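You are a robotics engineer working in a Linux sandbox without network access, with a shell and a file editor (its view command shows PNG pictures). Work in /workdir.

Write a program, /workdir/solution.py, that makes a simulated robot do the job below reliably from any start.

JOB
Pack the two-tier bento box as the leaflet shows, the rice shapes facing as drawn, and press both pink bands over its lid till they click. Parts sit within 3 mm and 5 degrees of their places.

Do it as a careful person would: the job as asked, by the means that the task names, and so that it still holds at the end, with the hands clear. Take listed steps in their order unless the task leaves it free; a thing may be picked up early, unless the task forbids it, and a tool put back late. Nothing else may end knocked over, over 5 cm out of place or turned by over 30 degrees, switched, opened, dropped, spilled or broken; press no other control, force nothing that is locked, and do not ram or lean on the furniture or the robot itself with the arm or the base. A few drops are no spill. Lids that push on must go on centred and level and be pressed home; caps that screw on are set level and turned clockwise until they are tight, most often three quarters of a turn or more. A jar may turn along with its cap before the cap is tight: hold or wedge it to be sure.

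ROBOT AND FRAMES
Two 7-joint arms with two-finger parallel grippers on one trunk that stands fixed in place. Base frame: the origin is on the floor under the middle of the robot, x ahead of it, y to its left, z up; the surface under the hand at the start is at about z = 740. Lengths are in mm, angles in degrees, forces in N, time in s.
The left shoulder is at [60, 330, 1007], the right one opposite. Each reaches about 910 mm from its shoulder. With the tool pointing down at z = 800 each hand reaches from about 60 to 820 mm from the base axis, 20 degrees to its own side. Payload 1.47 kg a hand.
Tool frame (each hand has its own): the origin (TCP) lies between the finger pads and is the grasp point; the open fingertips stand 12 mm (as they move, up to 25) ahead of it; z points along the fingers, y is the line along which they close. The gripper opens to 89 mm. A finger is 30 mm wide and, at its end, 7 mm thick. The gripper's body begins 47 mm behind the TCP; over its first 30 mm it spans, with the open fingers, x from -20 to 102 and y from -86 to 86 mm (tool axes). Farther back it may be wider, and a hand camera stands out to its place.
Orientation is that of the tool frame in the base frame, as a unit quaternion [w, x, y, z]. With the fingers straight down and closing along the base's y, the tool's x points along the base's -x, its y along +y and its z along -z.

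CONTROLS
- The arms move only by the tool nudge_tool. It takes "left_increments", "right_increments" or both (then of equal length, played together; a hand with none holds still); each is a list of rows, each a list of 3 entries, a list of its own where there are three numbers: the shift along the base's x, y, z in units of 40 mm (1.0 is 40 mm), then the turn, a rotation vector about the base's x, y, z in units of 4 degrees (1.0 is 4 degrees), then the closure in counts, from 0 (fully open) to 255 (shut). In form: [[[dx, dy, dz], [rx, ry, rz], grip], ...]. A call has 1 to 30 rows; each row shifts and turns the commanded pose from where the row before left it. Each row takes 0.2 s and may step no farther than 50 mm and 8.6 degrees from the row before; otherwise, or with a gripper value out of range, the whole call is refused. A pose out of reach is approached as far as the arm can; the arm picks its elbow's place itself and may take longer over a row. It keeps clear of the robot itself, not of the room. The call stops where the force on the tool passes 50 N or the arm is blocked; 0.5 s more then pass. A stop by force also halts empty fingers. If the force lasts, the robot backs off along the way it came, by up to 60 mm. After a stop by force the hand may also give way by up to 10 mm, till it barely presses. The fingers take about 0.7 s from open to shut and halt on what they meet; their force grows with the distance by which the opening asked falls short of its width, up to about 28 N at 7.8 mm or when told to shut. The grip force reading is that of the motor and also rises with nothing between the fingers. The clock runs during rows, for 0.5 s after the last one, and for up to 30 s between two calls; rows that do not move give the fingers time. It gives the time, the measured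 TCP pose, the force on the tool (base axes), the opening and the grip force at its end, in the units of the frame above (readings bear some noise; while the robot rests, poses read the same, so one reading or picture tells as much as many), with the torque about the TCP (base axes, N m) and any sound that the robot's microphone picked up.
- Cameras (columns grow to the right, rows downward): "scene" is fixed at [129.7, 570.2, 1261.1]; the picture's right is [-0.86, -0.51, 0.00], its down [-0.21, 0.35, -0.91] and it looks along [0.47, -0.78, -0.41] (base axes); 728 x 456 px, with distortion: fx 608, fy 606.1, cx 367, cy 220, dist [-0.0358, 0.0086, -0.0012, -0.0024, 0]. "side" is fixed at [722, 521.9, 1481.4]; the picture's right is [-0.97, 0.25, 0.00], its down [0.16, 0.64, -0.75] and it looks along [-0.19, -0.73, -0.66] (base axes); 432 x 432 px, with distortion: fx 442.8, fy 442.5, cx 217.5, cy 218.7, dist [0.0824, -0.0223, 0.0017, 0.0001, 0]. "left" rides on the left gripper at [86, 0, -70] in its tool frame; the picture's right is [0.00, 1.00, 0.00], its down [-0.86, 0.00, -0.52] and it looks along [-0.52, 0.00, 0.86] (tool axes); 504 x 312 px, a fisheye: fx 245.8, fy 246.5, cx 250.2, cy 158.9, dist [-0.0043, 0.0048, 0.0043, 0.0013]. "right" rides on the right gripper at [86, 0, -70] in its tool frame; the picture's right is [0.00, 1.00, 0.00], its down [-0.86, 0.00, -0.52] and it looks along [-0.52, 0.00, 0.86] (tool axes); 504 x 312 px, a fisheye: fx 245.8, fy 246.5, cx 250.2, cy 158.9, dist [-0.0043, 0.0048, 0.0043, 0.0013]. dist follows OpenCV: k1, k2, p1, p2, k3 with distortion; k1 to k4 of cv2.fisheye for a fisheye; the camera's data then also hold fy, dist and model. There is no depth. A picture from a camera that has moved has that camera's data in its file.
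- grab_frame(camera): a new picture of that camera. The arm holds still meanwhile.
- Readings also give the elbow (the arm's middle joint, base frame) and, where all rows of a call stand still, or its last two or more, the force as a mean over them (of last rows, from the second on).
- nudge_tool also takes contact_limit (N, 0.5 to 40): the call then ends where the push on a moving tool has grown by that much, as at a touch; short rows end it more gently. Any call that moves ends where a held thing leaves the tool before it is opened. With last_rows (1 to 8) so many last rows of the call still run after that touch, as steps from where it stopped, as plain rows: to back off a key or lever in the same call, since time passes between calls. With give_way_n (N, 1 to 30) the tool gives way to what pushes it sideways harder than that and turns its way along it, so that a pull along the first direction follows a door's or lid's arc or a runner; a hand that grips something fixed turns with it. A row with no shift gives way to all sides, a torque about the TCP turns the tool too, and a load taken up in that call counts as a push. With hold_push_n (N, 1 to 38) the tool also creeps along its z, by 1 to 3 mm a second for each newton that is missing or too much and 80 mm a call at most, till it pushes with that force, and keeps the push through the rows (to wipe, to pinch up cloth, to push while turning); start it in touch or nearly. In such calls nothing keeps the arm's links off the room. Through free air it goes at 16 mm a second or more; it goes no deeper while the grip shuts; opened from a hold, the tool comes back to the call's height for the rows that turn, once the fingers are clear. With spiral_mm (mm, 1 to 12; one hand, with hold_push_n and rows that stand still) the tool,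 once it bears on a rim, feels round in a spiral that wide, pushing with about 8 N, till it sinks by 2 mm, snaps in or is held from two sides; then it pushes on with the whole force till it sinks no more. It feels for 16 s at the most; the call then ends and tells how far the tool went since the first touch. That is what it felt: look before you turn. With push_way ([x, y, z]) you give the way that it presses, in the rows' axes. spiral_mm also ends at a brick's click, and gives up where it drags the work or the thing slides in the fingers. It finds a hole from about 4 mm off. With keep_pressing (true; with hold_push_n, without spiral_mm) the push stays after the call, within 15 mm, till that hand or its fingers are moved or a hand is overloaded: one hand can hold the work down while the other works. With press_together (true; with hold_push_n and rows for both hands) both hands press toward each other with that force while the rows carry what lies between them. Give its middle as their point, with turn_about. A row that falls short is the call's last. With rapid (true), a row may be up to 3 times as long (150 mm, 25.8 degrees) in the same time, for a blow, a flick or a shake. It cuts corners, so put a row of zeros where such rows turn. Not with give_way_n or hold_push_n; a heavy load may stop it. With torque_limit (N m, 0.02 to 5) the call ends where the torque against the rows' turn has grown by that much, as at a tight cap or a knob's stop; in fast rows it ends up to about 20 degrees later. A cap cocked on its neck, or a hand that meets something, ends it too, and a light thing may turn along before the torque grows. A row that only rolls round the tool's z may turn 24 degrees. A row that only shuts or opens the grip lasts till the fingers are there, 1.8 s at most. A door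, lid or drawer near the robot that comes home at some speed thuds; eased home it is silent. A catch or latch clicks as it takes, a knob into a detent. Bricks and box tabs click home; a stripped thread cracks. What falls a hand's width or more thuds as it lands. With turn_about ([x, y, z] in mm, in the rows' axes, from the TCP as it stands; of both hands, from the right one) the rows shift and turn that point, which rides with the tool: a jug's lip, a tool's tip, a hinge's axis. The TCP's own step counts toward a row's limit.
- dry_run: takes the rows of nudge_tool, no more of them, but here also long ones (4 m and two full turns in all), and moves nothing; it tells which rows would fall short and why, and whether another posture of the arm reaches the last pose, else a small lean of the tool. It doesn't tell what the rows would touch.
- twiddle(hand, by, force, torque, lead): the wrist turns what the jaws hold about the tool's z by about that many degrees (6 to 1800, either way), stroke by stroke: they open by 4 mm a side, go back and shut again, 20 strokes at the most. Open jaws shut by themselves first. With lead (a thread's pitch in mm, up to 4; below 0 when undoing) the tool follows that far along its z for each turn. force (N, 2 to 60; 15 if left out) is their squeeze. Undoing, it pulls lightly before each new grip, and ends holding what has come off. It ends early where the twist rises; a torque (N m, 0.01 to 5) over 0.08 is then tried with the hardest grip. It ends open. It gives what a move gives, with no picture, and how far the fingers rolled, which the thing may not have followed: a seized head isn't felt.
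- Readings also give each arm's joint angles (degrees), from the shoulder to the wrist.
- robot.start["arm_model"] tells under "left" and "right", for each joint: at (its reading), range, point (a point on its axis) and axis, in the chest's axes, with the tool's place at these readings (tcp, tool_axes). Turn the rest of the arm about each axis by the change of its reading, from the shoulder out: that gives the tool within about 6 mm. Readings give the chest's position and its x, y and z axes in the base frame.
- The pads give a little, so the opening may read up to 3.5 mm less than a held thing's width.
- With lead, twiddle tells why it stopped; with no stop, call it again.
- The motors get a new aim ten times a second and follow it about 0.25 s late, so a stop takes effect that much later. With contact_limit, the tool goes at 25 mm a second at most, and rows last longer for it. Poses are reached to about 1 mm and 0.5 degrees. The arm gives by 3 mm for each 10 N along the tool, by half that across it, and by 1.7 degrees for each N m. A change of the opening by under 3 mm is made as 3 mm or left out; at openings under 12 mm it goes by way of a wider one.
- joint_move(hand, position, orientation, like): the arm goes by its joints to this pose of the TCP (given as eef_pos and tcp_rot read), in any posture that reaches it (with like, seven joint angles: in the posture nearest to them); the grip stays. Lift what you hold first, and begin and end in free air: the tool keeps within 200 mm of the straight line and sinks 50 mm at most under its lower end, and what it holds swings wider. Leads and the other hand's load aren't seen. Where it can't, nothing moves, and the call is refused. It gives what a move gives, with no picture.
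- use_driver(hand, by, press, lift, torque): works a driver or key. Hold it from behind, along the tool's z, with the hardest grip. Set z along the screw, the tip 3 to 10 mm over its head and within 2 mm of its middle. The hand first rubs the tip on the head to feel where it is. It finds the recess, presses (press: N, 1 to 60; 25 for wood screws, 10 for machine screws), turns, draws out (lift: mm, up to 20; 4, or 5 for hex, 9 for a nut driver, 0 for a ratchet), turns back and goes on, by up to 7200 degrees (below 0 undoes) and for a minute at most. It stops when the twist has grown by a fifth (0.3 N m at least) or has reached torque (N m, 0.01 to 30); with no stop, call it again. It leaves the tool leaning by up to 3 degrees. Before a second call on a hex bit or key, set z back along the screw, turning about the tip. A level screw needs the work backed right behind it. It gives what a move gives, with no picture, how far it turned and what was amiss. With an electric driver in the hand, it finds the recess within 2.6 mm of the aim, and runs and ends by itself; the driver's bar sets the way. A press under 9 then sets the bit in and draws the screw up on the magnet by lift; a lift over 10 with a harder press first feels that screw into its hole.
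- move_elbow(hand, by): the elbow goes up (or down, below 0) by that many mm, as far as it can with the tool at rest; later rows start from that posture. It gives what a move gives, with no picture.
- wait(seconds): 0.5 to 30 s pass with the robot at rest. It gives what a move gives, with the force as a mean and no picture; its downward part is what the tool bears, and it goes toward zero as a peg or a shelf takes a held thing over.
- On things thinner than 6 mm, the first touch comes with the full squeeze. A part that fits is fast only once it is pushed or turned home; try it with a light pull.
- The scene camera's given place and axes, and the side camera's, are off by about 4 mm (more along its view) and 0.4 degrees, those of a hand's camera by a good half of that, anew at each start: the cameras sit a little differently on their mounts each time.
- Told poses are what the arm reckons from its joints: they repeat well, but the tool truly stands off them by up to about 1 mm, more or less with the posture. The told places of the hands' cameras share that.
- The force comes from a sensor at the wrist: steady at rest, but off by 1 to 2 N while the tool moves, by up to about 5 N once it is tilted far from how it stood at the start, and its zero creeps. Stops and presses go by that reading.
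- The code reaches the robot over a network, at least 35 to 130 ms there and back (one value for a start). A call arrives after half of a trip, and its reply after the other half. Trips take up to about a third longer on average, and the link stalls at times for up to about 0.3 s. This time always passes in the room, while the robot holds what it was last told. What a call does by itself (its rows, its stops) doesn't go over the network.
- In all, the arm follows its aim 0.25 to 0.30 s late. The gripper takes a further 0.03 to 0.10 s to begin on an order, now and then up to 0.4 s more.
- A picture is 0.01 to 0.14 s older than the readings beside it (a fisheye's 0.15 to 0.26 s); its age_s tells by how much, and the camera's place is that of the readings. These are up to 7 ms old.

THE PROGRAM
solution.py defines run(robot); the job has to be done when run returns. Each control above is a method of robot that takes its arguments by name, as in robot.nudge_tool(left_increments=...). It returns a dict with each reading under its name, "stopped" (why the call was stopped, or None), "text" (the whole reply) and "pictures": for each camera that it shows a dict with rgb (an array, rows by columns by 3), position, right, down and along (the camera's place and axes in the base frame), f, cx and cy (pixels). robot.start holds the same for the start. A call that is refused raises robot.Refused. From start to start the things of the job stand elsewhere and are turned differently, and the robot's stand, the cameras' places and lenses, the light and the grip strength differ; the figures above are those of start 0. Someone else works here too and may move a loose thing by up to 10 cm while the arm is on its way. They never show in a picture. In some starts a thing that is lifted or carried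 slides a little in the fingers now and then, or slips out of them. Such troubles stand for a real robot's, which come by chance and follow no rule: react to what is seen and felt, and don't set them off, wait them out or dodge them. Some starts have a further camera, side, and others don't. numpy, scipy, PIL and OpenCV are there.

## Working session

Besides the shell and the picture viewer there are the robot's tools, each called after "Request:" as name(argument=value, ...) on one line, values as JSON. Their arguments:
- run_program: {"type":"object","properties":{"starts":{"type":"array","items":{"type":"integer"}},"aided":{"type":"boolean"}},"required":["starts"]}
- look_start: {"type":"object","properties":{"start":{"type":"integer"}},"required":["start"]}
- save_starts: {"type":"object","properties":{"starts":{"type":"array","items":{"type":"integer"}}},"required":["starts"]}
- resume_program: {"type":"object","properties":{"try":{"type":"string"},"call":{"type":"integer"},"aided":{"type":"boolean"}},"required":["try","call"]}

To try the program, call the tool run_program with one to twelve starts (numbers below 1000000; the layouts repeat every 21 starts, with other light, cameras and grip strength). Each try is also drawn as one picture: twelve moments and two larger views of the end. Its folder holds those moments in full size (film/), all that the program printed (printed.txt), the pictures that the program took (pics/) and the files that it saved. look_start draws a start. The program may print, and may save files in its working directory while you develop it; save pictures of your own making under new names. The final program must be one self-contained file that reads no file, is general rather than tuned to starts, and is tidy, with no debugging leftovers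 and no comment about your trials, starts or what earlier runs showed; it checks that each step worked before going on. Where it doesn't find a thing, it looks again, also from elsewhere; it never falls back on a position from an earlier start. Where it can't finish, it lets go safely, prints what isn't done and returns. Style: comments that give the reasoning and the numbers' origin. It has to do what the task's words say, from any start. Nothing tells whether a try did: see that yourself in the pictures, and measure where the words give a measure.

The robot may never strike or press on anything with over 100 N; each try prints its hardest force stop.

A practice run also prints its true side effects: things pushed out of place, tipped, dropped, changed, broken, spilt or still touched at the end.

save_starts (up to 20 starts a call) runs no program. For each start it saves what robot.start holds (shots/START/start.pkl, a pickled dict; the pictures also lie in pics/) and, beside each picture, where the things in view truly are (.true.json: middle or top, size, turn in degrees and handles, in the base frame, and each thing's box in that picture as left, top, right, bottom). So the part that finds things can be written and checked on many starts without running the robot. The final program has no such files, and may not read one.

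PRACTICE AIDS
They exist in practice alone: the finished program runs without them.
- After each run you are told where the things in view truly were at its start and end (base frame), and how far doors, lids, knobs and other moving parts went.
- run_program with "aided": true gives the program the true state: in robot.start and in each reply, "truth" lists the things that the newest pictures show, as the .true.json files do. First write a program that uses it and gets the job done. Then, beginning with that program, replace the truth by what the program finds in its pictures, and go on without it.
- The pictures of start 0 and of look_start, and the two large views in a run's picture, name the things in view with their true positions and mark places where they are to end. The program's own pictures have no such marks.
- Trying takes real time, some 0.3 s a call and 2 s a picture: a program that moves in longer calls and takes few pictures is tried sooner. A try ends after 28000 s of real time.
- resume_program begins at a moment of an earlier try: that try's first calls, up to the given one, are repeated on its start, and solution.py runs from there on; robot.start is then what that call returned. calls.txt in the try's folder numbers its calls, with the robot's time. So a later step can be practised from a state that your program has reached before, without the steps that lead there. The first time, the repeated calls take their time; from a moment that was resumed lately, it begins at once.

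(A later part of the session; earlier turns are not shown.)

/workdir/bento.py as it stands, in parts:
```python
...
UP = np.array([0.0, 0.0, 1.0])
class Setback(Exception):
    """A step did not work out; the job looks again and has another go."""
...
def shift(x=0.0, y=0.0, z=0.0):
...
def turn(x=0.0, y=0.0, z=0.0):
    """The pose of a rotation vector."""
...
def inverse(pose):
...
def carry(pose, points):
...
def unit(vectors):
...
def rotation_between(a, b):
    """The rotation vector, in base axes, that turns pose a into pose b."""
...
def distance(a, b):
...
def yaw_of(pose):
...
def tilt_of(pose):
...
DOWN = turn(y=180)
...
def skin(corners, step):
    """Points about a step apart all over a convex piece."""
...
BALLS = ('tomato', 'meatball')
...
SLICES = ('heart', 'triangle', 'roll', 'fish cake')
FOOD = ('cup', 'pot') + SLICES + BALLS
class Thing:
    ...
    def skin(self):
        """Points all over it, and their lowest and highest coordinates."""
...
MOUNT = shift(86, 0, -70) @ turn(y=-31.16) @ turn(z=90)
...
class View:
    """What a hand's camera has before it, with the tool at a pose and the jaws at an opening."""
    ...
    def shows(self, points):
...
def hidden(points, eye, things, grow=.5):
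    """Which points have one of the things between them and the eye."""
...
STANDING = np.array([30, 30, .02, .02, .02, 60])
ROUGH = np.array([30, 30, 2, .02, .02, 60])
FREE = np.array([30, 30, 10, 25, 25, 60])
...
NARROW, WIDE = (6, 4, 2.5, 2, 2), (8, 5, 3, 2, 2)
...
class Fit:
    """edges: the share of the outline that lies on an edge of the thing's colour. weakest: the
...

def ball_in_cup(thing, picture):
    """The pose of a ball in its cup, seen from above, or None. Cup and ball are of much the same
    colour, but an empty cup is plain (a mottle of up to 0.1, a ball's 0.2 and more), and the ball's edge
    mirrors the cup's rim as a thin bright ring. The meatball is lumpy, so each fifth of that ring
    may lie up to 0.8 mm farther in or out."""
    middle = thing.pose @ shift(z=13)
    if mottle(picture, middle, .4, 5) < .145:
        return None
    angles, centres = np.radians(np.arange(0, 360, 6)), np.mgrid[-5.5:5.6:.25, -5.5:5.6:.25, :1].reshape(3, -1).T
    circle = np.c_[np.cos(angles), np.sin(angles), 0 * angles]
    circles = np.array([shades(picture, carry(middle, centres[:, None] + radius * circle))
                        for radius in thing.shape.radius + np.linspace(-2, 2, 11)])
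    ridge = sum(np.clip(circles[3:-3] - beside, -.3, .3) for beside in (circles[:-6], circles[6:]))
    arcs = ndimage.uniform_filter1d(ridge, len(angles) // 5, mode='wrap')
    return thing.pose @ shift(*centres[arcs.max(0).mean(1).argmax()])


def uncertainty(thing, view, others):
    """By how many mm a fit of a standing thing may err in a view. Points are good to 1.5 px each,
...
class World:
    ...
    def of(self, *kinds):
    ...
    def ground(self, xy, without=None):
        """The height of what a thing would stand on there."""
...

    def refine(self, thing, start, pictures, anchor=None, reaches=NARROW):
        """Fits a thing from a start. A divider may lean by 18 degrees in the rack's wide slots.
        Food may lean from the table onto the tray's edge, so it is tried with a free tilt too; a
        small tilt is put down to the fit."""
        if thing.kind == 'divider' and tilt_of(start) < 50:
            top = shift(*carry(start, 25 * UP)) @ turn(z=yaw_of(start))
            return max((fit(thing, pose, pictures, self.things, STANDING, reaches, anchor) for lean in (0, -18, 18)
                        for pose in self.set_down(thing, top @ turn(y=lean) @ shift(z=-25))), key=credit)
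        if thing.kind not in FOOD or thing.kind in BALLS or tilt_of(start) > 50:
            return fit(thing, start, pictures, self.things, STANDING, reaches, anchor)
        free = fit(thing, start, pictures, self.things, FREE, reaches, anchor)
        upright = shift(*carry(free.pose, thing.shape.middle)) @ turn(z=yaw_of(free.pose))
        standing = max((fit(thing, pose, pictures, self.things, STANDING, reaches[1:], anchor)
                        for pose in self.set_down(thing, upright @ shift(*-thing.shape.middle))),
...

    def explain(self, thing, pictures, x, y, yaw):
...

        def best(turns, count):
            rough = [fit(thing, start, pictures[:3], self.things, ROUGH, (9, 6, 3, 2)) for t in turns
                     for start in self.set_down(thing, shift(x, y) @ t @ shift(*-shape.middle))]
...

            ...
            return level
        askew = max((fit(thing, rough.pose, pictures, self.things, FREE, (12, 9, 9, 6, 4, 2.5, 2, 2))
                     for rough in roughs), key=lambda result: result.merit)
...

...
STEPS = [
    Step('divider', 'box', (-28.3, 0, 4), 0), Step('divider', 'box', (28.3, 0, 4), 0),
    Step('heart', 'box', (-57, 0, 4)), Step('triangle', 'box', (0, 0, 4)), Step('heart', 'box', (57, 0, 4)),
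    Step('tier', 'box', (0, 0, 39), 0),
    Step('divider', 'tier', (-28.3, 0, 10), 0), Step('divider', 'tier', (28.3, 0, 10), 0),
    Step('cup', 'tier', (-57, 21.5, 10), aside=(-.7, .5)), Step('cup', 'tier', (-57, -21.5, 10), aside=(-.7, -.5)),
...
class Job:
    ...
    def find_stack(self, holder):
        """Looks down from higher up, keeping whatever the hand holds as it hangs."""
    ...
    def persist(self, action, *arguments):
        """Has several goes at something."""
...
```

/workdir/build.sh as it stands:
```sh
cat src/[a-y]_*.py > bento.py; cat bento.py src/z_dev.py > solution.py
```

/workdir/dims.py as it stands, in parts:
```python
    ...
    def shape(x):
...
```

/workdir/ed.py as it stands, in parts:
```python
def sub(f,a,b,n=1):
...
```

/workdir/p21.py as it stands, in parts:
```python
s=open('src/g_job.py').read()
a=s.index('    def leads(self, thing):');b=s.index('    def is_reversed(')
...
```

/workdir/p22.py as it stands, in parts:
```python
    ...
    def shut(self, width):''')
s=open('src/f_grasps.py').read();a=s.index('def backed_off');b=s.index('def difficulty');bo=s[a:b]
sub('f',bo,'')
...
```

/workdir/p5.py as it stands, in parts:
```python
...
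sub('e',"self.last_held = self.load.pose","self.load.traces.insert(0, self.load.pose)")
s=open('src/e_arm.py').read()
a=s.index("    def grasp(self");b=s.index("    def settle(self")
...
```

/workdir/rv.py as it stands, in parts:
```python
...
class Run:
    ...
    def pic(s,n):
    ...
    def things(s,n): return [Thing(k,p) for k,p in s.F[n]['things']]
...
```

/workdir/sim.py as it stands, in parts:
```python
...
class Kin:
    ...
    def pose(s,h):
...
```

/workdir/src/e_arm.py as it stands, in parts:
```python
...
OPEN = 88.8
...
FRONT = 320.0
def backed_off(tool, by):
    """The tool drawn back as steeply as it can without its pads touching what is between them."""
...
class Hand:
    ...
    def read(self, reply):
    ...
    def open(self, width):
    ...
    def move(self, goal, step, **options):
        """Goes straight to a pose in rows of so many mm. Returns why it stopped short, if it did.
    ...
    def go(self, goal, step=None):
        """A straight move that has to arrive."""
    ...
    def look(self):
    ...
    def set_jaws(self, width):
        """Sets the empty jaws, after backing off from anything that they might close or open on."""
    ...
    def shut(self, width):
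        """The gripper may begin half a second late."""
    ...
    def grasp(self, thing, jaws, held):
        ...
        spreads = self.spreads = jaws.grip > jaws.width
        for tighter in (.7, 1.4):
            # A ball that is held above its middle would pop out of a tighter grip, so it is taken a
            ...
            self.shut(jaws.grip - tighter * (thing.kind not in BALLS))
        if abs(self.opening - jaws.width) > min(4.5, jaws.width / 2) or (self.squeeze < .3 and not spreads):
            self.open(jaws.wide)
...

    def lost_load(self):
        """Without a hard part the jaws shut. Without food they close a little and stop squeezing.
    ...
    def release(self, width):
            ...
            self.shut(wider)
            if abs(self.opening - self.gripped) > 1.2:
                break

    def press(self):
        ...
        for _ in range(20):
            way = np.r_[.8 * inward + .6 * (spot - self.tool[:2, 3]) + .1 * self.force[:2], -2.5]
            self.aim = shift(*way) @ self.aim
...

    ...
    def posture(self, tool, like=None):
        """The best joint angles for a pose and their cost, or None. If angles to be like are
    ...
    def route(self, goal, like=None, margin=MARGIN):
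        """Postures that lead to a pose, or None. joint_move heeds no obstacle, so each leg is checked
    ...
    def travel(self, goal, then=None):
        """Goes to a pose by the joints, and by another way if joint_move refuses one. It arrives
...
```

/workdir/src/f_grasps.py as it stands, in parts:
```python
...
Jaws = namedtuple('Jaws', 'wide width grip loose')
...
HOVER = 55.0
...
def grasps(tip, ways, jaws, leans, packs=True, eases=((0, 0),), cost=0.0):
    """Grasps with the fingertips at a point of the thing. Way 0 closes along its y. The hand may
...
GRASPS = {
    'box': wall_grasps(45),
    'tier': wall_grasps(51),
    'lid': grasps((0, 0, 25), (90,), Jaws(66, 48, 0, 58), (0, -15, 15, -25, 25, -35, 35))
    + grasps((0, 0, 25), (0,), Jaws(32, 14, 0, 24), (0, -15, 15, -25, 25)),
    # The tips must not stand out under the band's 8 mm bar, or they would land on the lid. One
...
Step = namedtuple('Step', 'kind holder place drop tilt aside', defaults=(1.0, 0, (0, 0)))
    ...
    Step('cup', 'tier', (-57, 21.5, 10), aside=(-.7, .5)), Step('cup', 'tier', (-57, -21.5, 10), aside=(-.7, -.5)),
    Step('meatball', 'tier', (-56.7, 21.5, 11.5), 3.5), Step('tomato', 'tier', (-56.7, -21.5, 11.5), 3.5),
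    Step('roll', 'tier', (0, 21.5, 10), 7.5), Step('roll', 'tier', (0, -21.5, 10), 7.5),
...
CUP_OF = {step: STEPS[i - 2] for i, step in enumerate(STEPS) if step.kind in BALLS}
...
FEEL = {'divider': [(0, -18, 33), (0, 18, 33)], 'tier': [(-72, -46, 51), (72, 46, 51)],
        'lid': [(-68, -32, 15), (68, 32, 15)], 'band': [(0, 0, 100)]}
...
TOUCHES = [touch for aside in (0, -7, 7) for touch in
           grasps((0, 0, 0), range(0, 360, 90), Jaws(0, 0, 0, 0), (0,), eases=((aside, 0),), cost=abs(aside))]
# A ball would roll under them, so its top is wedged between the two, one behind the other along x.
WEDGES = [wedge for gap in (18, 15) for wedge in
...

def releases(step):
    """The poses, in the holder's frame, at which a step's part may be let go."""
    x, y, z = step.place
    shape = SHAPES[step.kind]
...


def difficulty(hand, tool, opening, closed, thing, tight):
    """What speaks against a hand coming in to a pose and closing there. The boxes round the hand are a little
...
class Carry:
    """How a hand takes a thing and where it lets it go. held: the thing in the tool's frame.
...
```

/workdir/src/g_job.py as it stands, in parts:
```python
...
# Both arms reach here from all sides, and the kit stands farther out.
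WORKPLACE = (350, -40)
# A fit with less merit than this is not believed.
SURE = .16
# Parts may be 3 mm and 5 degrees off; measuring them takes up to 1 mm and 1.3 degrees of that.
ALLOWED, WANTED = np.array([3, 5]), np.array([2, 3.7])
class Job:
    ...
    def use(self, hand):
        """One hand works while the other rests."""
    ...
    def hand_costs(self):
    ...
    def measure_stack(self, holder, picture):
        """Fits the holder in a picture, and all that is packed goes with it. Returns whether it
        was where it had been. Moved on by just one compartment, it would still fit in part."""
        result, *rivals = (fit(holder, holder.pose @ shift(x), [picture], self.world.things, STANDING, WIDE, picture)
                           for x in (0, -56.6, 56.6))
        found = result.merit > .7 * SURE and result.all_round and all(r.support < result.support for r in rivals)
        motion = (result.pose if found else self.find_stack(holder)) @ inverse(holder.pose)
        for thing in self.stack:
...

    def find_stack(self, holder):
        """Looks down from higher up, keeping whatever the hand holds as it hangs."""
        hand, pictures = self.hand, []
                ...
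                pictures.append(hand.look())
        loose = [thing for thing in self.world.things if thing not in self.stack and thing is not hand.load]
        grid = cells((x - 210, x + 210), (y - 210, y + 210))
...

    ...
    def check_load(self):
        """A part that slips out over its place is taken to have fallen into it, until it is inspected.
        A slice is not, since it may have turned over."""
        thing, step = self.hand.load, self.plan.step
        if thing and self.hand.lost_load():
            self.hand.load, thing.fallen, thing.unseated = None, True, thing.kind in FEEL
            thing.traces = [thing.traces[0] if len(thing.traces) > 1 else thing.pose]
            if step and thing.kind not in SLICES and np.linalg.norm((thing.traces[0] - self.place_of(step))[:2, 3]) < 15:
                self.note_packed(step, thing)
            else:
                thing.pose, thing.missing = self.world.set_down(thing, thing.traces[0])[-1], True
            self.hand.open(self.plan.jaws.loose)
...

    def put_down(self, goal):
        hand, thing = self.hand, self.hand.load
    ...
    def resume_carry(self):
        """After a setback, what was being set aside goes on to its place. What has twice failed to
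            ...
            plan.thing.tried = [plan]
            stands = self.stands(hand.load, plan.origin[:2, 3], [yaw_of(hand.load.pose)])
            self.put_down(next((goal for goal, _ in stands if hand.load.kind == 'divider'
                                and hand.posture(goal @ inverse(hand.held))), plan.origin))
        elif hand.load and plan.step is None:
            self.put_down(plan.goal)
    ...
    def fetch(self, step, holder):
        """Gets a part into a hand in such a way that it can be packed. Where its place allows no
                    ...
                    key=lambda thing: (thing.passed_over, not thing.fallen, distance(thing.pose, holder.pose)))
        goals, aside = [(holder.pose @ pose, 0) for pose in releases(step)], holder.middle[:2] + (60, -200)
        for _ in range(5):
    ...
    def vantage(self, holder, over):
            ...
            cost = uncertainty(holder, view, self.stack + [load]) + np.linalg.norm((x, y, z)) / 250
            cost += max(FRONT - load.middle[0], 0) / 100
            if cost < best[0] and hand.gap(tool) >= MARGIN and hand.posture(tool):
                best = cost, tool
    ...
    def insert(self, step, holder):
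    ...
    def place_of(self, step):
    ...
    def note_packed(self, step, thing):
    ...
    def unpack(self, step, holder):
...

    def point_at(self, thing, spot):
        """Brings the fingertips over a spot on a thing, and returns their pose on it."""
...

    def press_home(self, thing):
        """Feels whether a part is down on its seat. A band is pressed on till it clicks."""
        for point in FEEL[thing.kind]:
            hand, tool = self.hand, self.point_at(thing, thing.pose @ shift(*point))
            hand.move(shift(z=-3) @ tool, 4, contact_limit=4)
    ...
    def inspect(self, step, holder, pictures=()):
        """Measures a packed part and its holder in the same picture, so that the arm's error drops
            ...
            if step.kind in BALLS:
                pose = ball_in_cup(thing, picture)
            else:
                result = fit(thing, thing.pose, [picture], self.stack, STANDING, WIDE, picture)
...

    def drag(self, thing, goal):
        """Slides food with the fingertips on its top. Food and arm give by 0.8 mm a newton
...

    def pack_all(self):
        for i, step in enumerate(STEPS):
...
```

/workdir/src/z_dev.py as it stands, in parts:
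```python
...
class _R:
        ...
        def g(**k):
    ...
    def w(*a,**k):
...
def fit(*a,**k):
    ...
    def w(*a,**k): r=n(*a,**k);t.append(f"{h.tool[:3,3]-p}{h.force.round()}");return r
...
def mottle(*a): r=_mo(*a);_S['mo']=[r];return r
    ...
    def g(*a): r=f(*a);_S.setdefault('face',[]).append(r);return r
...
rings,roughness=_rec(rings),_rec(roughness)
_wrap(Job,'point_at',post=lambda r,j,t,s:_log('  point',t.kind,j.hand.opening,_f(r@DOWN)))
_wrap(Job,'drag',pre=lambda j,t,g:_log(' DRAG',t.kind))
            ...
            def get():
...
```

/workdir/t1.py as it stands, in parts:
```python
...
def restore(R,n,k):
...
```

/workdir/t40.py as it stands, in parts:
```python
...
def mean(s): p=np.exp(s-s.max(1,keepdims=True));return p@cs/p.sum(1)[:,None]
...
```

```bash
cd /workdir && cp -r src src_056 && cat ed.py && cat > p36.py <<'E'
from ed import sub
# ---- camera
sub('c','''def ball_in_cup(thing, picture):
    """The pose of a ball in its cup, seen from above, or None. Cup and ball are of much the same
    colour, but an empty cup is plain (a mottle of up to 0.1, a ball's 0.2 and more), and the ball's edge
    mirrors the cup's rim as a thin bright ring. The meatball is lumpy, so each fifth of that ring
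    may lie up to 0.8 mm farther in or out."""
    middle = thing.pose @ shift(z=13)
    if mottle(picture, middle, .4, 5) < .145:
        return None
    angles, centres = np.radians(np.arange(0, 360, 6)), np.mgrid[-5.5:5.6:.25, -5.5:5.6:.25, :1].reshape(3, -1).T
    circle = np.c_[np.cos(angles), np.sin(angles), 0 * angles]
''','''def ball_in_cup(thing, cup, picture):
    """The pose of a ball in the cup at a pose, seen from above, or None. The cup's floor is 4 mm
    thick, and the ball has 4 mm of play. The two are of much the same colour, but an empty cup is
    plain (a mottle of up to 0.1, a ball's 0.2 and more), and the ball's edge mirrors the cup's rim as
    a thin bright ring. The meatball is lumpy, so each fifth of that ring may lie up to 0.8 mm
    farther in or out."""
    middle = cup @ shift(z=4 + 13)
    if mottle(picture, middle, .4, 5) < .145:
        return None
    angles, centres = np.radians(np.arange(0, 360, 6)), np.mgrid[-4:4.1:.25, -4:4.1:.25, :1].reshape(3, -1).T
    circle, centres = np.c_[np.cos(angles), np.sin(angles), 0 * angles], centres[np.linalg.norm(centres, axis=1) <= 4]
''')
sub('c','''    return thing.pose @ shift(*centres[arcs.max(0).mean(1).argmax()])''','''    return cup @ shift(*centres[arcs.max(0).mean(1).argmax()] + 4 * UP)''')
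# ---- world
sub('d','''    def refine(self, thing, start, pictures, anchor=None, reaches=NARROW):''','''    def fit(self, thing, start, pictures, freedom, reaches=NARROW):
        """A fit among the known things. What is in the tier also fits, smaller and farther off,
        under the tier's floor, so a fit under the ground is worth nothing."""
        result = fit(thing, start, pictures, self.things, freedom, reaches)
        middle = carry(result.pose, thing.shape.middle)
        return result if middle[2] > self.ground(middle, thing) or thing.kind not in FOOD else Fit(result.pose)

    def refine(self, thing, start, pictures):''')
sub('d','''            return max((fit(thing, pose, pictures, self.things, STANDING, reaches, anchor) for lean in (0, -18, 18)''','''            return max((self.fit(thing, pose, pictures, STANDING) for lean in (0, -18, 18)''')
sub('d','''            return fit(thing, start, pictures, self.things, STANDING, reaches, anchor)
        free = fit(thing, start, pictures, self.things, FREE, reaches, anchor)''','''            return self.fit(thing, start, pictures, STANDING)
        free = self.fit(thing, start, pictures, FREE)''')
sub('d','''max((fit(thing, pose, pictures, self.things, STANDING, reaches[1:], anchor)''','''max((self.fit(thing, pose, pictures, STANDING, NARROW[1:])''')
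sub('d','''[fit(thing, start, pictures[:3], self.things, ROUGH, (9, 6, 3, 2))''','''[self.fit(thing, start, pictures[:3], ROUGH, (9, 6, 3, 2))''')
sub('d','''max((fit(thing, rough.pose, pictures, self.things, FREE,''','''max((self.fit(thing, rough.pose, pictures, FREE,''')
# ---- arm
s=open('src/e_arm.py').read()
a=s.index("        for tighter in (.7, 1.4):");b=s.index("        if abs(self.opening - jaws.width) >")
sub('e',s[a:b],'''        grip = jaws.grip
        for _ in range(3):
            # A ball that rests on its side is taller, and is taken higher up: with the jaws over
            # 26 mm wide to let it go, the fingers would jam in the tier and lift it.
            too_low = thing.kind in BALLS and jaws.loose < 26 < self.opening + 2.6
            if spreads or self.squeeze > 1.2 and not too_low:
                break
            # The gripper makes no change of under 3 mm.
            self.open(min(self.opening + 4, jaws.wide))
            if too_low:
                self.go(backed_off(self.aim, 1))
            else:
                grip -= .7
            self.shut(grip)
''')
sub('e','''(self.squeeze < .3 and not spreads)''','''(self.squeeze < .8 and not spreads)''')
sub('e','''if abs(self.opening - self.gripped) > 1.2:''','''if abs(self.opening - self.gripped) > .9:''')
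sub('e','''np.r_[.8 * inward + .6 * (spot - self.tool[:2, 3]) + .1 * self.force[:2], -2.5]''','''np.r_[.8 * inward + .7 * (spot - self.tool[:2, 3]), -2.5]''')
# ---- grasps
sub('f','''Step('meatball', 'tier', (-56.7, 21.5, 11.5), 3.5), Step('tomato', 'tier', (-56.7, -21.5, 11.5), 3.5),''','''Step('meatball', 'tier', (-56.7, 21.5, 14)), Step('tomato', 'tier', (-56.7, -21.5, 14)),''')
s=open('src/f_grasps.py').read()
a=s.index("# A ball would roll under them");b=s.index("\n\ndef releases")
sub('f',s[a:b],'''# The jaws get into the compartment of the cups at an opening of 21 mm, with 2.6 mm to spare.
DIPS = grasps((0, 0, 16.5), (90, 270), Jaws(21, 21, 21, 21), (0,))
''')
# ---- job
sub('g','''        was where it had been. Moved on by just one compartment, it would still fit in part."""''','''        was where it had been. Moved lengthwise it would still fit in part, most of all if by just
        one compartment. Where its ends hardly show, it has to fit twice as well as that."""''')
sub('g','''        found = result.merit > .7 * SURE and result.all_round and all(r.support < result.support for r in rivals)
''','''        needed = max(rival.support for rival in rivals) * (1 if result.all_round else 2)
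        found = result.merit > .7 * SURE and result.support > needed
''')
s=open('src/g_job.py').read()
a=s.index('''        """Looks down from higher up''');b=s.index("        loose = [thing for thing in self.world.things if thing not in self.stack and")
sub('g',s[a:b],'''        """Looks down from higher up and from three sides, keeping whatever the hand holds as it
        hangs. A load may hide all but the top of the picture, so the hand then stands back."""
        hand, pictures = self.hand, []
        x, y = holder.pose[:2, 3]
        upright = turn(*rotation_between(np.eye(4), hand.tool))
        back = shift(*-120 * bool(hand.load) * unit(upright[:2, 0]))
        for yaw in (0, 90, -90, 180, 45, -45, 135, -135):
            tool = shift(x, y, holder.skin[2][2] + 170) @ turn(z=yaw) @ back @ upright
            if len(pictures) < 3 and tool[0, 3] > x - 50 and hand.route(tool):
                hand.travel(tool)
                pictures.append(hand.look())
''')
s=open('src/g_job.py').read()
a=s.index('''        """A part that slips out over its place''');b=s.index("                self.note_packed(step, thing)\n            else:")
sub('g',s[a:b],'''        """A part that slips out over its place is taken to have fallen into it, until it is inspected.
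        A ball may roll into a cup from farther off. A slice is always searched for, since it may have
        turned over."""
        thing, step = self.hand.load, self.plan.step
        if thing and self.hand.lost_load():
            self.hand.load, thing.fallen, thing.unseated = None, True, thing.kind in FEEL
            thing.traces = [thing.traces[0] if len(thing.traces) > 1 else thing.pose, thing.traces[-1]]
            within = 120 if thing.kind in BALLS else 0 if thing.kind in SLICES else 15
            if step and np.linalg.norm((thing.traces[0] - self.place_of(step))[:2, 3]) < within:
''')
sub('g','''            cost += max(FRONT - load.middle[0], 0) / 100
''','''            # A ball that fell from here should not land in the wrong cup.
            cost += max(FRONT - load.middle[0], 0) / 100 + .3 * (load.kind in BALLS and x != 0 and y == 0)
''')
s=open('src/g_job.py').read()
a=s.index('''    def point_at(''');b=s.index("    def press_home")
sub('g',s[a:b],'''    def point_at(self, thing, spot, touches=TOUCHES):
        """Brings the fingertips of a hand over a spot on a thing. Returns the hand and its pose on it."""
        def cost(option):
            (hand, more), touch = option
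            return more + touch.cost + difficulty(hand, spot @ touch.pose, *touch.jaws[:2], thing, 1)

        best = (hand, _), touch = min(itertools.product(self.hand_costs(), touches), key=cost)
        if cost(best) == np.inf:
            raise Setback(f'the fingertips have no room on the {thing.kind}')
        tool = spot @ touch.pose
        self.use(hand)
        hand.set_jaws(touch.jaws.width)
        hand.travel(shift(z=HOVER) @ tool, then=tool)
        return hand, tool

''')
sub('g','''hand, tool = self.hand, self.point_at(thing, thing.pose @ shift(*point))''','''hand, tool = self.point_at(thing, thing.pose @ shift(*point))''')
sub('g','''                pose = ball_in_cup(thing, picture)
''','''                pose = self.find_ball(thing, picture)
''')
s=open('src/g_job.py').read()
a=s.index('''    def drag(''');b=s.index("    def pack_all")
sub('g',s[a:b],'''    def find_ball(self, thing, picture):
        """The pose of a ball in whichever cup it lies, or None. In falling it may have pushed that."""
        cups = [self.done[cup] for step, cup in CUP_OF.items() if self.done.get(step, thing) is thing]
        for cup in sorted(cups, key=lambda cup: distance(cup.pose, thing.pose)):
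            there = fit(cup, cup.pose, [picture], self.stack, STANDING, (13, *WIDE), picture).pose
            if (pose := ball_in_cup(thing, there, picture)) is not None:
                cup.pose = there
                return pose
        return None

    def drag(self, thing, goal):
        """Slides food with the fingertips on its top. Food and arm give by 0.8 mm a newton
        together, so 2.5 mm deep is a push of 3 N. Into a cup the fingertips fit with 1.5 mm of play."""
        way = (carry(goal, thing.shape.middle) - thing.middle) * (1, 1, 0)
        depth, play = (4.5, 1.5) if thing.kind == 'cup' and tilt_of(thing.pose) < 50 else (2.5, 0)
        hand, tool = self.point_at(thing, shift(*thing.middle[:2], thing.skin[2][2] - depth) @ turn(z=yaw_of(goal)))
        hand.go(shift(z=8) @ tool)
        # After a stop the hand gives way till it barely presses.
        if hand.move(tool, 2, contact_limit=4):
            hand.move(shift(z=-1) @ hand.aim, 1)
        hand.move(shift(*way + play * unit(way)) @ hand.aim, 1, contact_limit=5)
        hand.go(shift(z=10) @ hand.aim, 3)
        hand.go(shift(z=HOVER) @ hand.aim)
        hand.set_jaws(OPEN)
        thing.pose, thing.pictures = shift(*way[:2]) @ thing.pose, []

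    def lift_ball(self, step, holder, again):
        """Takes a ball out of a cup, to pack it again or else to set it aside. The fingers fill the
        compartment from side to side, so they only open to 25 mm once their bosses are past the
        divider's top, and they bring the ball to the middle as they shut."""
        thing = self.done[step]
        middle = shift(step.place[0], (inverse(holder.pose) @ thing.pose)[1, 3], step.place[2])
        hand, tool = self.point_at(thing, holder.pose @ middle, DIPS)
        held, jaws = inverse(tool) @ holder.pose @ middle, GRASPS[step.kind][0].jaws._replace(wide=25)
        if not self.measure_stack(holder, hand.look()):
            raise Setback('the box has moved')
        tool = holder.pose @ middle @ inverse(held)
        hand.go(shift(*holder.pose[:2, 0] * 4, 42) @ tool)
        hand.move(shift(z=3.3) @ tool, 4, contact_limit=4)
        hand.shut(jaws.wide)
        hand.move(tool, 2, contact_limit=4)
        if hand.tool[2, 3] - tool[2, 3] > 2.2:
            hand.go(shift(z=HOVER) @ tool, 10)
            self.drag(thing, holder.pose @ middle)
            raise Setback(f'the {step.kind} was under a finger')
        hand.grasp(thing, jaws, held)
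        self.unpack(step, holder)
        plan = self.plan = Carry(hand, thing, jaws, held)
        plan.origin = plan.goal = self.stand_for_load(holder.middle[:2] + ASIDE, thing.pose)
        if again:
            plan.step, plan.release = step, releases(step)[0]
        hand.go(shift(z=HOVER) @ hand.aim, 5)

    def pack(self, step):
        """Sees to it that a step's part is in its place, correcting it up to four times. A cup
        can only be set right while it is empty."""
        (holder,), cup = self.world.of(step.holder), CUP_OF.get(step)
        for correction in range(5):
            self.resume_carry()
            if step.holder == 'tier' and step.kind != 'lid' and holder.unseated and not self.hand.load:
                self.pack(TIER)
            if step not in self.done and not self.hand.load:
                if cup:
                    self.pack(cup)
                self.fetch(step, holder)
            if step not in self.done:
                self.insert(step, holder)
            thing, error = self.done[step], self.inspect(step, holder)
            errors = {step: error}
            if cup and error is not None and (cup_error := self.inspect(cup, holder, thing.pictures)) is not None:
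                errors[cup] = cup_error
            near = error is not None and (correction == 4 or (list(errors.values()) < WANTED).all())
            clicked = step.kind == 'band' and self.plan.hand.clicked
            if clicked or near and (not thing.unseated or self.press_home(thing)):
                self.errors.update(errors)
                return
            if error is None:
                self.unpack(step, holder)
                thing.missing = thing.fallen = True
                break
            if cup:
                self.lift_ball(step, holder, (errors.get(cup, 0) < WANTED).all())
            elif step.kind in FOOD and error[1] < WANTED[1]:
                self.drag(thing, self.place_of(step))
            else:
                self.unpack(step, holder)
                self.fetch(step, holder)
        raise Setback(f'the {step.kind} is not in its place')

''')
sub('g','''            stands = self.stands(hand.load, plan.origin[:2, 3], [yaw_of(hand.load.pose)])
            self.put_down(next((goal for goal, _ in stands if hand.load.kind == 'divider'
                                and hand.posture(goal @ inverse(hand.held))), plan.origin))
''','''            divider = hand.load.kind == 'divider'
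            self.put_down(self.stand_for_load(plan.origin[:2, 3], plan.origin) if divider else plan.origin)
''')
sub('g','''    def put_down(self, goal):''','''    def stand_for_load(self, near, otherwise):
        """One of the stands that the hand reaches with its load as it holds it."""
        hand = self.hand
        stands = self.stands(hand.load, near, [yaw_of(hand.tool @ hand.held)])
        return next((goal for goal, _ in stands if hand.posture(goal @ inverse(hand.held))), otherwise)

    def put_down(self, goal):''')
sub('g','''holder.middle[:2] + (60, -200)''','''holder.middle[:2] + ASIDE''')
sub('g','''WORKPLACE = (350, -40)
''','''WORKPLACE = (350, -40)
# Food that has to be gripped anew is stood about this far from the box.
ASIDE = (60, -200)
''')
E
python p36.py; grep -n "refine(" src/*.py; sed -i "s/_wrap(Job,'point_at',post=lambda r,j,t,s:_log('  point',t.kind,j.hand.opening,_f(r@DOWN)))/_wrap(Job,'point_at',post=lambda r,j,t,*a:_log('  point',t.kind,j.hand.side,j.hand.opening,_f(r[1]@DOWN)))\n_wrap(Job,'lift_ball',pre=lambda j,s,h,a:_log(' LIFT',s.kind,a))/" src/z_dev.py; sh build.sh
```

```text
def sub(f,a,b,n=1):
    f='src/'+{'a':'a_base','b':'b_shapes','c':'c_camera','d':'d_world','e':'e_arm','f':'f_grasps','g':'g_job','z':'z_dev'}[f]+'.py'
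    s=open(f).read(); assert a in s,(f,a); open(f,'w').write(s.replace(a,b,n))
src/d_world.py:253:    def refine(self, thing, start, pictures):
src/d_world.py:291:        level = max((self.refine(thing, start, pictures) for start in starts), key=credit)
src/g_job.py:131:                             self.world.refine(thing, pose, near), key=credit)
```

```bash
cd /workdir && cat > p37.py <<'E'
from ed import sub
sub('g','''            cost = uncertainty(holder, view, self.stack + [load]) + np.linalg.norm((x, y, z)) / 250
            # A ball that fell from here should not land in the wrong cup.
            cost += max(FRONT - load.middle[0], 0) / 100 + .3 * (load.kind in BALLS and x != 0 and y == 0)
''','''            cost = uncertainty(holder, view, self.stack + [load]) + max(FRONT - load.middle[0], 0) / 100
            # A ball is best held over its own cup.
            cost += np.linalg.norm((x, y, z)) / (80 if load.kind in BALLS else 250)
''')
sub('g','''        """Sees to it that a step's part is in its place, correcting it up to four times. A cup
        can only be set right while it is empty."""
        (holder,), cup = self.world.of(step.holder), CUP_OF.get(step)
        for correction in range(5):
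            self.resume_carry()
            if step.holder == 'tier' and step.kind != 'lid' and holder.unseated and not self.hand.load:
                self.pack(TIER)
            if step not in self.done and not self.hand.load:
                if cup:
                    self.pack(cup)
                self.fetch(step, holder)
''','''        """Sees to it that a step's part is in its place, correcting it up to four times."""
        (holder,), cup = self.world.of(step.holder), CUP_OF.get(step)
        for correction in range(5):
            self.prepare(step, holder)
            if step not in self.done and not self.hand.load:
                self.fetch(step, holder)
''')
sub('g','''    def pack(self, step):''','''    def prepare(self, step, holder):
        """Sees to what a step's part goes into. A cup can only be set right while it is empty."""
        self.resume_carry()
        if self.hand.load and self.plan.step != step:
            self.pack(self.plan.step)
        if not self.hand.load:
            if step.holder == 'tier' and step.kind != 'lid' and (holder.unseated or TIER not in self.done):
                self.pack(TIER)
            if step in CUP_OF and step not in self.done:
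                self.pack(CUP_OF[step])

    def pack(self, step):''')
E
python p37.py; sh build.sh; cat > b6.py <<'E'
def body(j):
    s=STEPS[10];b,=j.world.of('meatball');j.plan=Carry(j.hand,b,Jaws(OPEN,0,0,0));j.hand.aim=j.hand.tool
    b.fallen=True;j.note_packed(s,b)
    for s in STEPS[10:12]: j.persist(j.pack,s)
    j.lift_ball(STEPS[11],j.done[TIER],True);j.persist(j.pack,STEPS[11])
    j.lift_ball(STEPS[11],j.done[TIER],True);j.persist(j.pack,STEPS[11])
E
python mkres.py 056_67 74 10 b6.py; cat > g.sh <<'E'
# g.sh [regex] [width]: log of the last run
grep -E "${1:-.}" $(ls -d runs/* | tail -1)/log.txt | sed -E 's/ c[0-9]+//; s/\.0([], ])/\1/g; s/ +/ /g; s/ m[0-9.]+ e[0-9.]+ w[0-9.]+//; s/ err.*//; s/nudge_tool stopped in//' | cut -c1-${2:-120}
E
```

```text
(no output)
```

Request:
resume_program(try="056_start67", call=531, aided=true)

```text
start 67: the program ran to its end; ended at 1060 s after 224 calls; force stops 0; side effects: none; picture: runs/059_start67/film.png
truly, at the start (base frame, mm): bento box middle [670.0, -125.0, 763.0], turned -90.0 degrees; upper bento tier middle [733.0, 113.0, 766.0], turned -91.0 degrees; bento lid middle [792.0, -111.0, 760.0], turned -91.0 degrees; green divider middle [565.0, 169.0, 764.0], turned -67.0 degrees; green divider middle [581.0, 132.0, 764.0], turned -67.0 degrees; green divider middle [597.0, 96.0, 764.0], turned -67.0 degrees; green divider middle [613.0, 59.0, 764.0], turned -67.0 degrees; heart onigiri middle [800.0, -251.0, 760.0], turned 27.0 degrees; heart onigiri middle [551.0, -350.0, 762.0], turned -94.0 degrees; triangle onigiri middle [812.0, -343.0, 762.0], turned 8.0 degrees; orange food cup middle [556.0, -218.0, 750.0], turned 173.0 degrees; omelette roll middle [433.0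, -355.0, 753.0], turned -23.0 degrees; orange food cup middle [711.0, -289.0, 759.0], turned -90.0 degrees; omelette roll middle [697.0, -411.0, 762.0], turned -19.0 degrees; cherry tomato middle [624.0, -358.0, 761.0], turned -173.0 degrees; meatball middle [422.0, -205.0, 752.0], turned 44.0 degrees
truly, at the end (base frame, mm): bento box middle [340.0, -33.0, 762.0], turned -90.0 degrees; upper bento tier middle [340.0, -33.0, 804.0], turned -90.0 degrees; bento lid middle [792.0, -111.0, 760.0], turned -91.0 degrees; green divider middle [340.0, -61.0, 805.0], turned -90.0 degrees; green divider middle [341.0, -4.0, 805.0], turned -90.0 degrees; orange food cup middle [361.0, 25.0, 799.0], turned -84.0 degrees; omelette roll middle [433.0, -355.0, 753.0], turned -23.0 degrees; orange food cup middle [319.0, 23.0, 799.0], turned 112.0 degrees; omelette roll middle [697.0, -411.0, 762.0], turned -19.0 degrees; cherry tomato middle [319.0, 24.0, 805.0], turned -132.0 degrees; meatball middle [363.0, 25.0, 806.0], turned 143.0 degrees; fish cake middle [759.0, -411.0, 759.0], turned -98.0 degrees; sauce pot middle [626.0, -459.0, 754.0], turned 34.0 degrees; pink band middle [528.0, -90.0, 790.0], turned -76.0 degrees; pink band middle [515.0, -150.0, 790.0], turned -98.0 degrees; round ring middle [525.0, 385.0, 758.0], turned -90.0 degrees
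end 1059s calls 224 pics 31 real 247
```

```bash
cd /workdir; sh g.sh "==|RESULT|LIFT|DRAG|SETB|grip|release|weak|nudge|Error|MOVED"
```

```text
762s p0 == meatball (-56.7, 21.5, 14)
779s p3 RESULT meatball [39.3 0. ] -0.2,-39.3,0 y-0 t0 mo0.30 true [ -0.3 -39.7] y206 t77 z787.0
779s p3 RESULT cup [3.3 0. ] -0.1,3.3,0 y0 t0 true [-0.1 3.3] y8 t0 z789.0
779s p3 LIFT meatball False
791s p4 weak 25 24.9 0.1
794s p4 grip 23.1 3.3 [-0.7 -0.4 1. ]
813s p4 release 400,-237.9,740.9 y-90 t0.3 [-0.6 -0.3 0.6] 2.9
817s p4 weak 25.400000000000002 26.1 0.0
820s p4 == cup (-57, 21.5, 10)
836s p7 RESULT cup [3.4 0. ] -0.2,3.4,0 y-0 t0 true [-0.2 3.1] y8 t0 z789.0
836s p7 DRAG cup
853s p8 RESULT cup [0.4 0. ] -0.1,-0.4,0 y0 t0 true [-0.1 -0.7] y6 t0 z789.0
881s p11 weak 21.6 21.9 0.8
884s p11 grip 23.1 5.4 [-0.5 0. 1.3]
902s p12 release 362.2,21.3,794.4 y-60.1 t0.1 [-0.7 0. 0.9] 5.2
904s p12 weak 24.8 25.2 0.1
913s p14 RESULT meatball [1.9 0. ] -0.5,1.8,-0 y-0 t0 mo0.28 true [-1.3 1.5] y233 t77 z787.0
913s p14 RESULT cup [0.2 0. ] 0.1,-0.2,0 y-0 t0 true [-1. -0.4] y6 t0 z789.0
913s p14 == tomato (-56.7, -21.5, 14)
913s p14 == cup (-57, -21.5, 10)
919s p16 RESULT cup [2. 0.] 1.8,0.7,-0 y-0 t0 true [1.1 1.4] y203 t0 z789.0
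936s p19 ..  row 1 (right hand): the held thing left the tool; the commanded pose is now the measured one [([625, -358.6
938s p19 grip 21.9 2.2 [-0.5 0.2 0.9]
962s p20 release 319.5,22.8,794.4 y44.7 t0.2 [-0.5 0.1 1. ] 2.1
964s p20 weak 24.2 24.9 0.0
969s p21 RESULT tomato [1.3 0. ] -1,0.9,0 y-0 t0 mo0.34 true [-0.3 0.5] y-40 t0 z793.0
978s p23 RESULT cup [1.9 0. ] 1.7,0.8,0 y-0 t0 true [2.1 1.3] y203 t0 z789.0
978s p23 LIFT tomato True
989s p24 weak 25 24.9 0.0
992s p24 grip 21.6 1.9 [-0.5 0.2 1.4]
996s p24 == tomato (-56.7, -21.5, 14)
1007s p25 release 319,23.2,793.9 y-90.2 t0.3 [-0.5 0.1 1. ] 2.1
1008s p25 weak 24.2 24.3 0.0
1013s p26 RESULT tomato [0.9 0. ] 0.3,-0.9,0 y-0 t0 mo0.34 true [ 0.8 -0.7] y-41 t0 z793.0
1018s p27 RESULT cup [1.6 0. ] 1.6,0.3,0 y-0 t0 true [1.1 0.4] y203 t0 z789.0
1018s p27 LIFT tomato True
1030s p28 weak 25 25.2 0.1
1033s p28 weak 21 21.6 1.1
1036s p28 grip 21.6 1.8 [-0.6 0. 1.1]
1039s p28 == tomato (-56.7, -21.5, 14)
1047s p29 release 319.5,24.3,794.6 y-90.5 t0.1 [-0.2 0. 1.2] 2.4
1050s p29 weak 24.2 24 0.0
1059s p31 RESULT tomato [1.2 0. ] -0.8,0.9,0 y-0 t0 mo0.36 true [-0.2 0.2] y-42 t0 z793.0
1059s p31 RESULT cup [1.4 0. ] 1.2,0.6,0 y-0 t0 true [1. 0.4] y202 t0 z789.0
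```

```bash
cd /workdir && sh build.sh && cat > t7.py <<'E'
from t1 import *
for run,n,k,kind in (('056_86',161,16,'lid'),('056_76',137,18,'band'),('056_74',88,5,'tier'),('056_74',72,10,'meatball')):
    R=Run(run);j=restore(R,n,k);H=j.hand
    H.load=min(j.world.of(kind),key=lambda t:np.linalg.norm(t.middle-H.tool[:3,3]));H.held=inverse(H.tool)@H.load.pose
    if kind=='tier': j.world.things=[t for t in j.world.things if t.pose[2,3]<830 or t is H.load]
    h,=j.world.of(STEPS[k].holder)
    def travel(tool,then=None): H.joints=H.route(tool)[-1];H.tool=H.aim=tool;H.load.pose=tool@H.held
    def look():
        v=View(H.lens,H.tool,H.opening,H.mount);pts=carry(h.pose,h.shape.skin[::20]);pts=pts[pts[:,2]>pts[:,2].max()-30]
        print(run,H.tool[:3,3],round(yaw_of(H.tool@DOWN)),(v.shows(pts)&~hidden(pts,v.eye,[H.load])).mean().round(2));return R.pic(n)
    H.travel,H.look=travel,look
    print(j.measure_stack(h,R.pic(n)))
    try: j.find_stack(h)
    except Setback as e: print(e)
E
OMP_NUM_THREADS=1 python t7.py
```

```text
True
056_86 [ 338.6 -153.8 1000. ] -92 0.39
056_86 [ 348.3   86.  1000. ] 88 0.38
056_86 [ 463.4  -38.7 1000. ] -2 0.91
the box is not to be seen
True
056_76 [ 337.5 -157.3 1033. ] -91 0.36
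056_76 [ 341.8   82.7 1033. ] 89 0.42
056_76 [ 459.6  -39.5 1033. ] -1 0.33
True
056_74 [320.8  73.1 955. ] 90 0.22
056_74 [440.1 -47.5 955. ] 0 0.24
056_74 [405.4  37.5 955. ] 45 0.33
True
056_74 [ 319.4 -167.  1000. ] -90 0.47
056_74 [ 321.3   73.  1000. ] 90 0.47
056_74 [ 440.4  -47.9 1000. ] 0 0.46
```

```bash
cd /workdir && cat > p38.py <<'E'
from ed import sub
s=open('src/g_job.py').read()
a=s.index('''        """Looks down from higher up''');b=s.index("            if len(pictures) < 3 and tool")
sub('g',s[a:b],'''        """Looks down from higher up and from three sides, keeping whatever the hand holds as it
        hangs. A load may hide all but the top of the picture, so that is aimed at the box."""
        hand, pictures = self.hand, []
        x, y = holder.pose[:2, 3]
        in_view = MOUNT[:3, 3] + 270 * turn(y=-10)[:3, 2]
        upright = turn(*rotation_between(np.eye(4), hand.tool)) @ shift(*-in_view)
        for yaw in (0, 90, -90, 180, 45, -45, 135, -135):
            tool = shift(x, y, holder.skin[2][2]) @ turn(z=yaw) @ upright
''')
sub('g','tool[0, 3] > x - 50','tool[0, 3] > x - 60')
E
python p38.py; sh build.sh; OMP_NUM_THREADS=1 python t7.py; (timeout 560 env OMP_NUM_THREADS=1 python sim.py 2 13 2>&1 | tail -8)
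```

```text
True
056_86 [ 339.7 -122.5 1009.1] -92 0.46
056_86 [ 347.2   54.7 1009.1] 88 0.45
056_86 [ 432.1  -37.6 1009.1] -2 0.8
the box is not to be seen
True
056_76 [ 300.9  -36.6 1059. ] 179 0.84
056_76 [ 338.9  -76.  1059. ] -91 0.57
056_76 [ 340.3    1.4 1059. ] 89 0.56
True
056_74 [320.6  -7.5 980.8] 90 0.36
056_74 [280.7 -46.4 980.8] 180 0.48
056_74 [359.5 -47.4 980.8] 0 0.45
True
056_74 [ 281.6  -46.7 1026. ] 180 1.0
056_74 [ 320.   -85.7 1026. ] -90 0.73
056_74 [ 320.7   -8.2 1026. ] 90 0.74
    with Pool(2) as p: p.map(one,[int(a) for a in sys.argv[1:]] or range(21),1)
                       ~~~~~^^^^^^^^^^^^^^^^^^^^^^^^^^^^^^^^^^^^^^^^^^^^^^^^^^^
    return self._map_async(func, iterable, mapstar, chunksize).get()
           ~~~~~~~~~~~~~~~~~~~~~~~~~~~~~~~~~~~~~~~~~~~~~~~~~~~~~~~^^
    raise self._value
TypeError: <lambda>() takes 2 positional arguments but 3 were given
```

```bash
cd /workdir && grep -n "lambda" sim.py | cut -c1-200
```

```text
31:bento.ball_in_cup=lambda t,p:t.pose
32:bento.fit=lambda t,start,*a,**k:Fit(start,1,99,1,1)
33:World.explain=lambda s,t,*a:Fit(t.pose,1,99,1,1)
34:World.refine=lambda s,t,*a,**k:Fit(t.pose,1,99,1,1)
35:Hand.look=lambda h:View(h.lens,h.tool,h.opening,h.mount)
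39:Job.check_load=lambda j:None
40:Job.measure_stack=lambda j,h,p:True
41:Hand.press=lambda h:True
51:wrapm(Job,'take',lambda j,p:OUT.append((p.thing.kind[:4] if p.release is not None else '*'+p.thing.kind[:4].upper())+p.hand.side[0].upper()*(p.release is None)+(f'{tilt_of(p.thing.pose@inverse(p.he
52:wrapm(Job,'make_room',lambda j,t,*a:OUT.append('ROOM'))
56:0 and wrapm(Hand,"swing",lambda h,j,t:h.load and (t@h.held)[2,3]>TABLE+(135 if h.load.kind not in("box","tier","band","lid") else 99 if h.load.kind in("box","tier") else 185) and OUT.append(f"[{h.l
```

```bash
cd /workdir && sed -i 's/bento.ball_in_cup=lambda t,p:t.pose/bento.ball_in_cup=lambda t,c,p:t.pose/' sim.py && (timeout 400 env OMP_NUM_THREADS=1 python sim.py 2 11 2>&1 | tail -8 | cut -c1-400); sh build.sh
```

```text
11 1163s real38 box [320. -48.] *BOXR0/0 *TOMAR24/24 *ROLLR15/15 *ROLLR24/24 *FISHR14/33 *POTR24/24 []
2 1141s real63 box [340. -40.] *BOXR0/0 *TRIAR24/24 *MEATR33/33 *FISHR22/0 *POTR29/42 []
```

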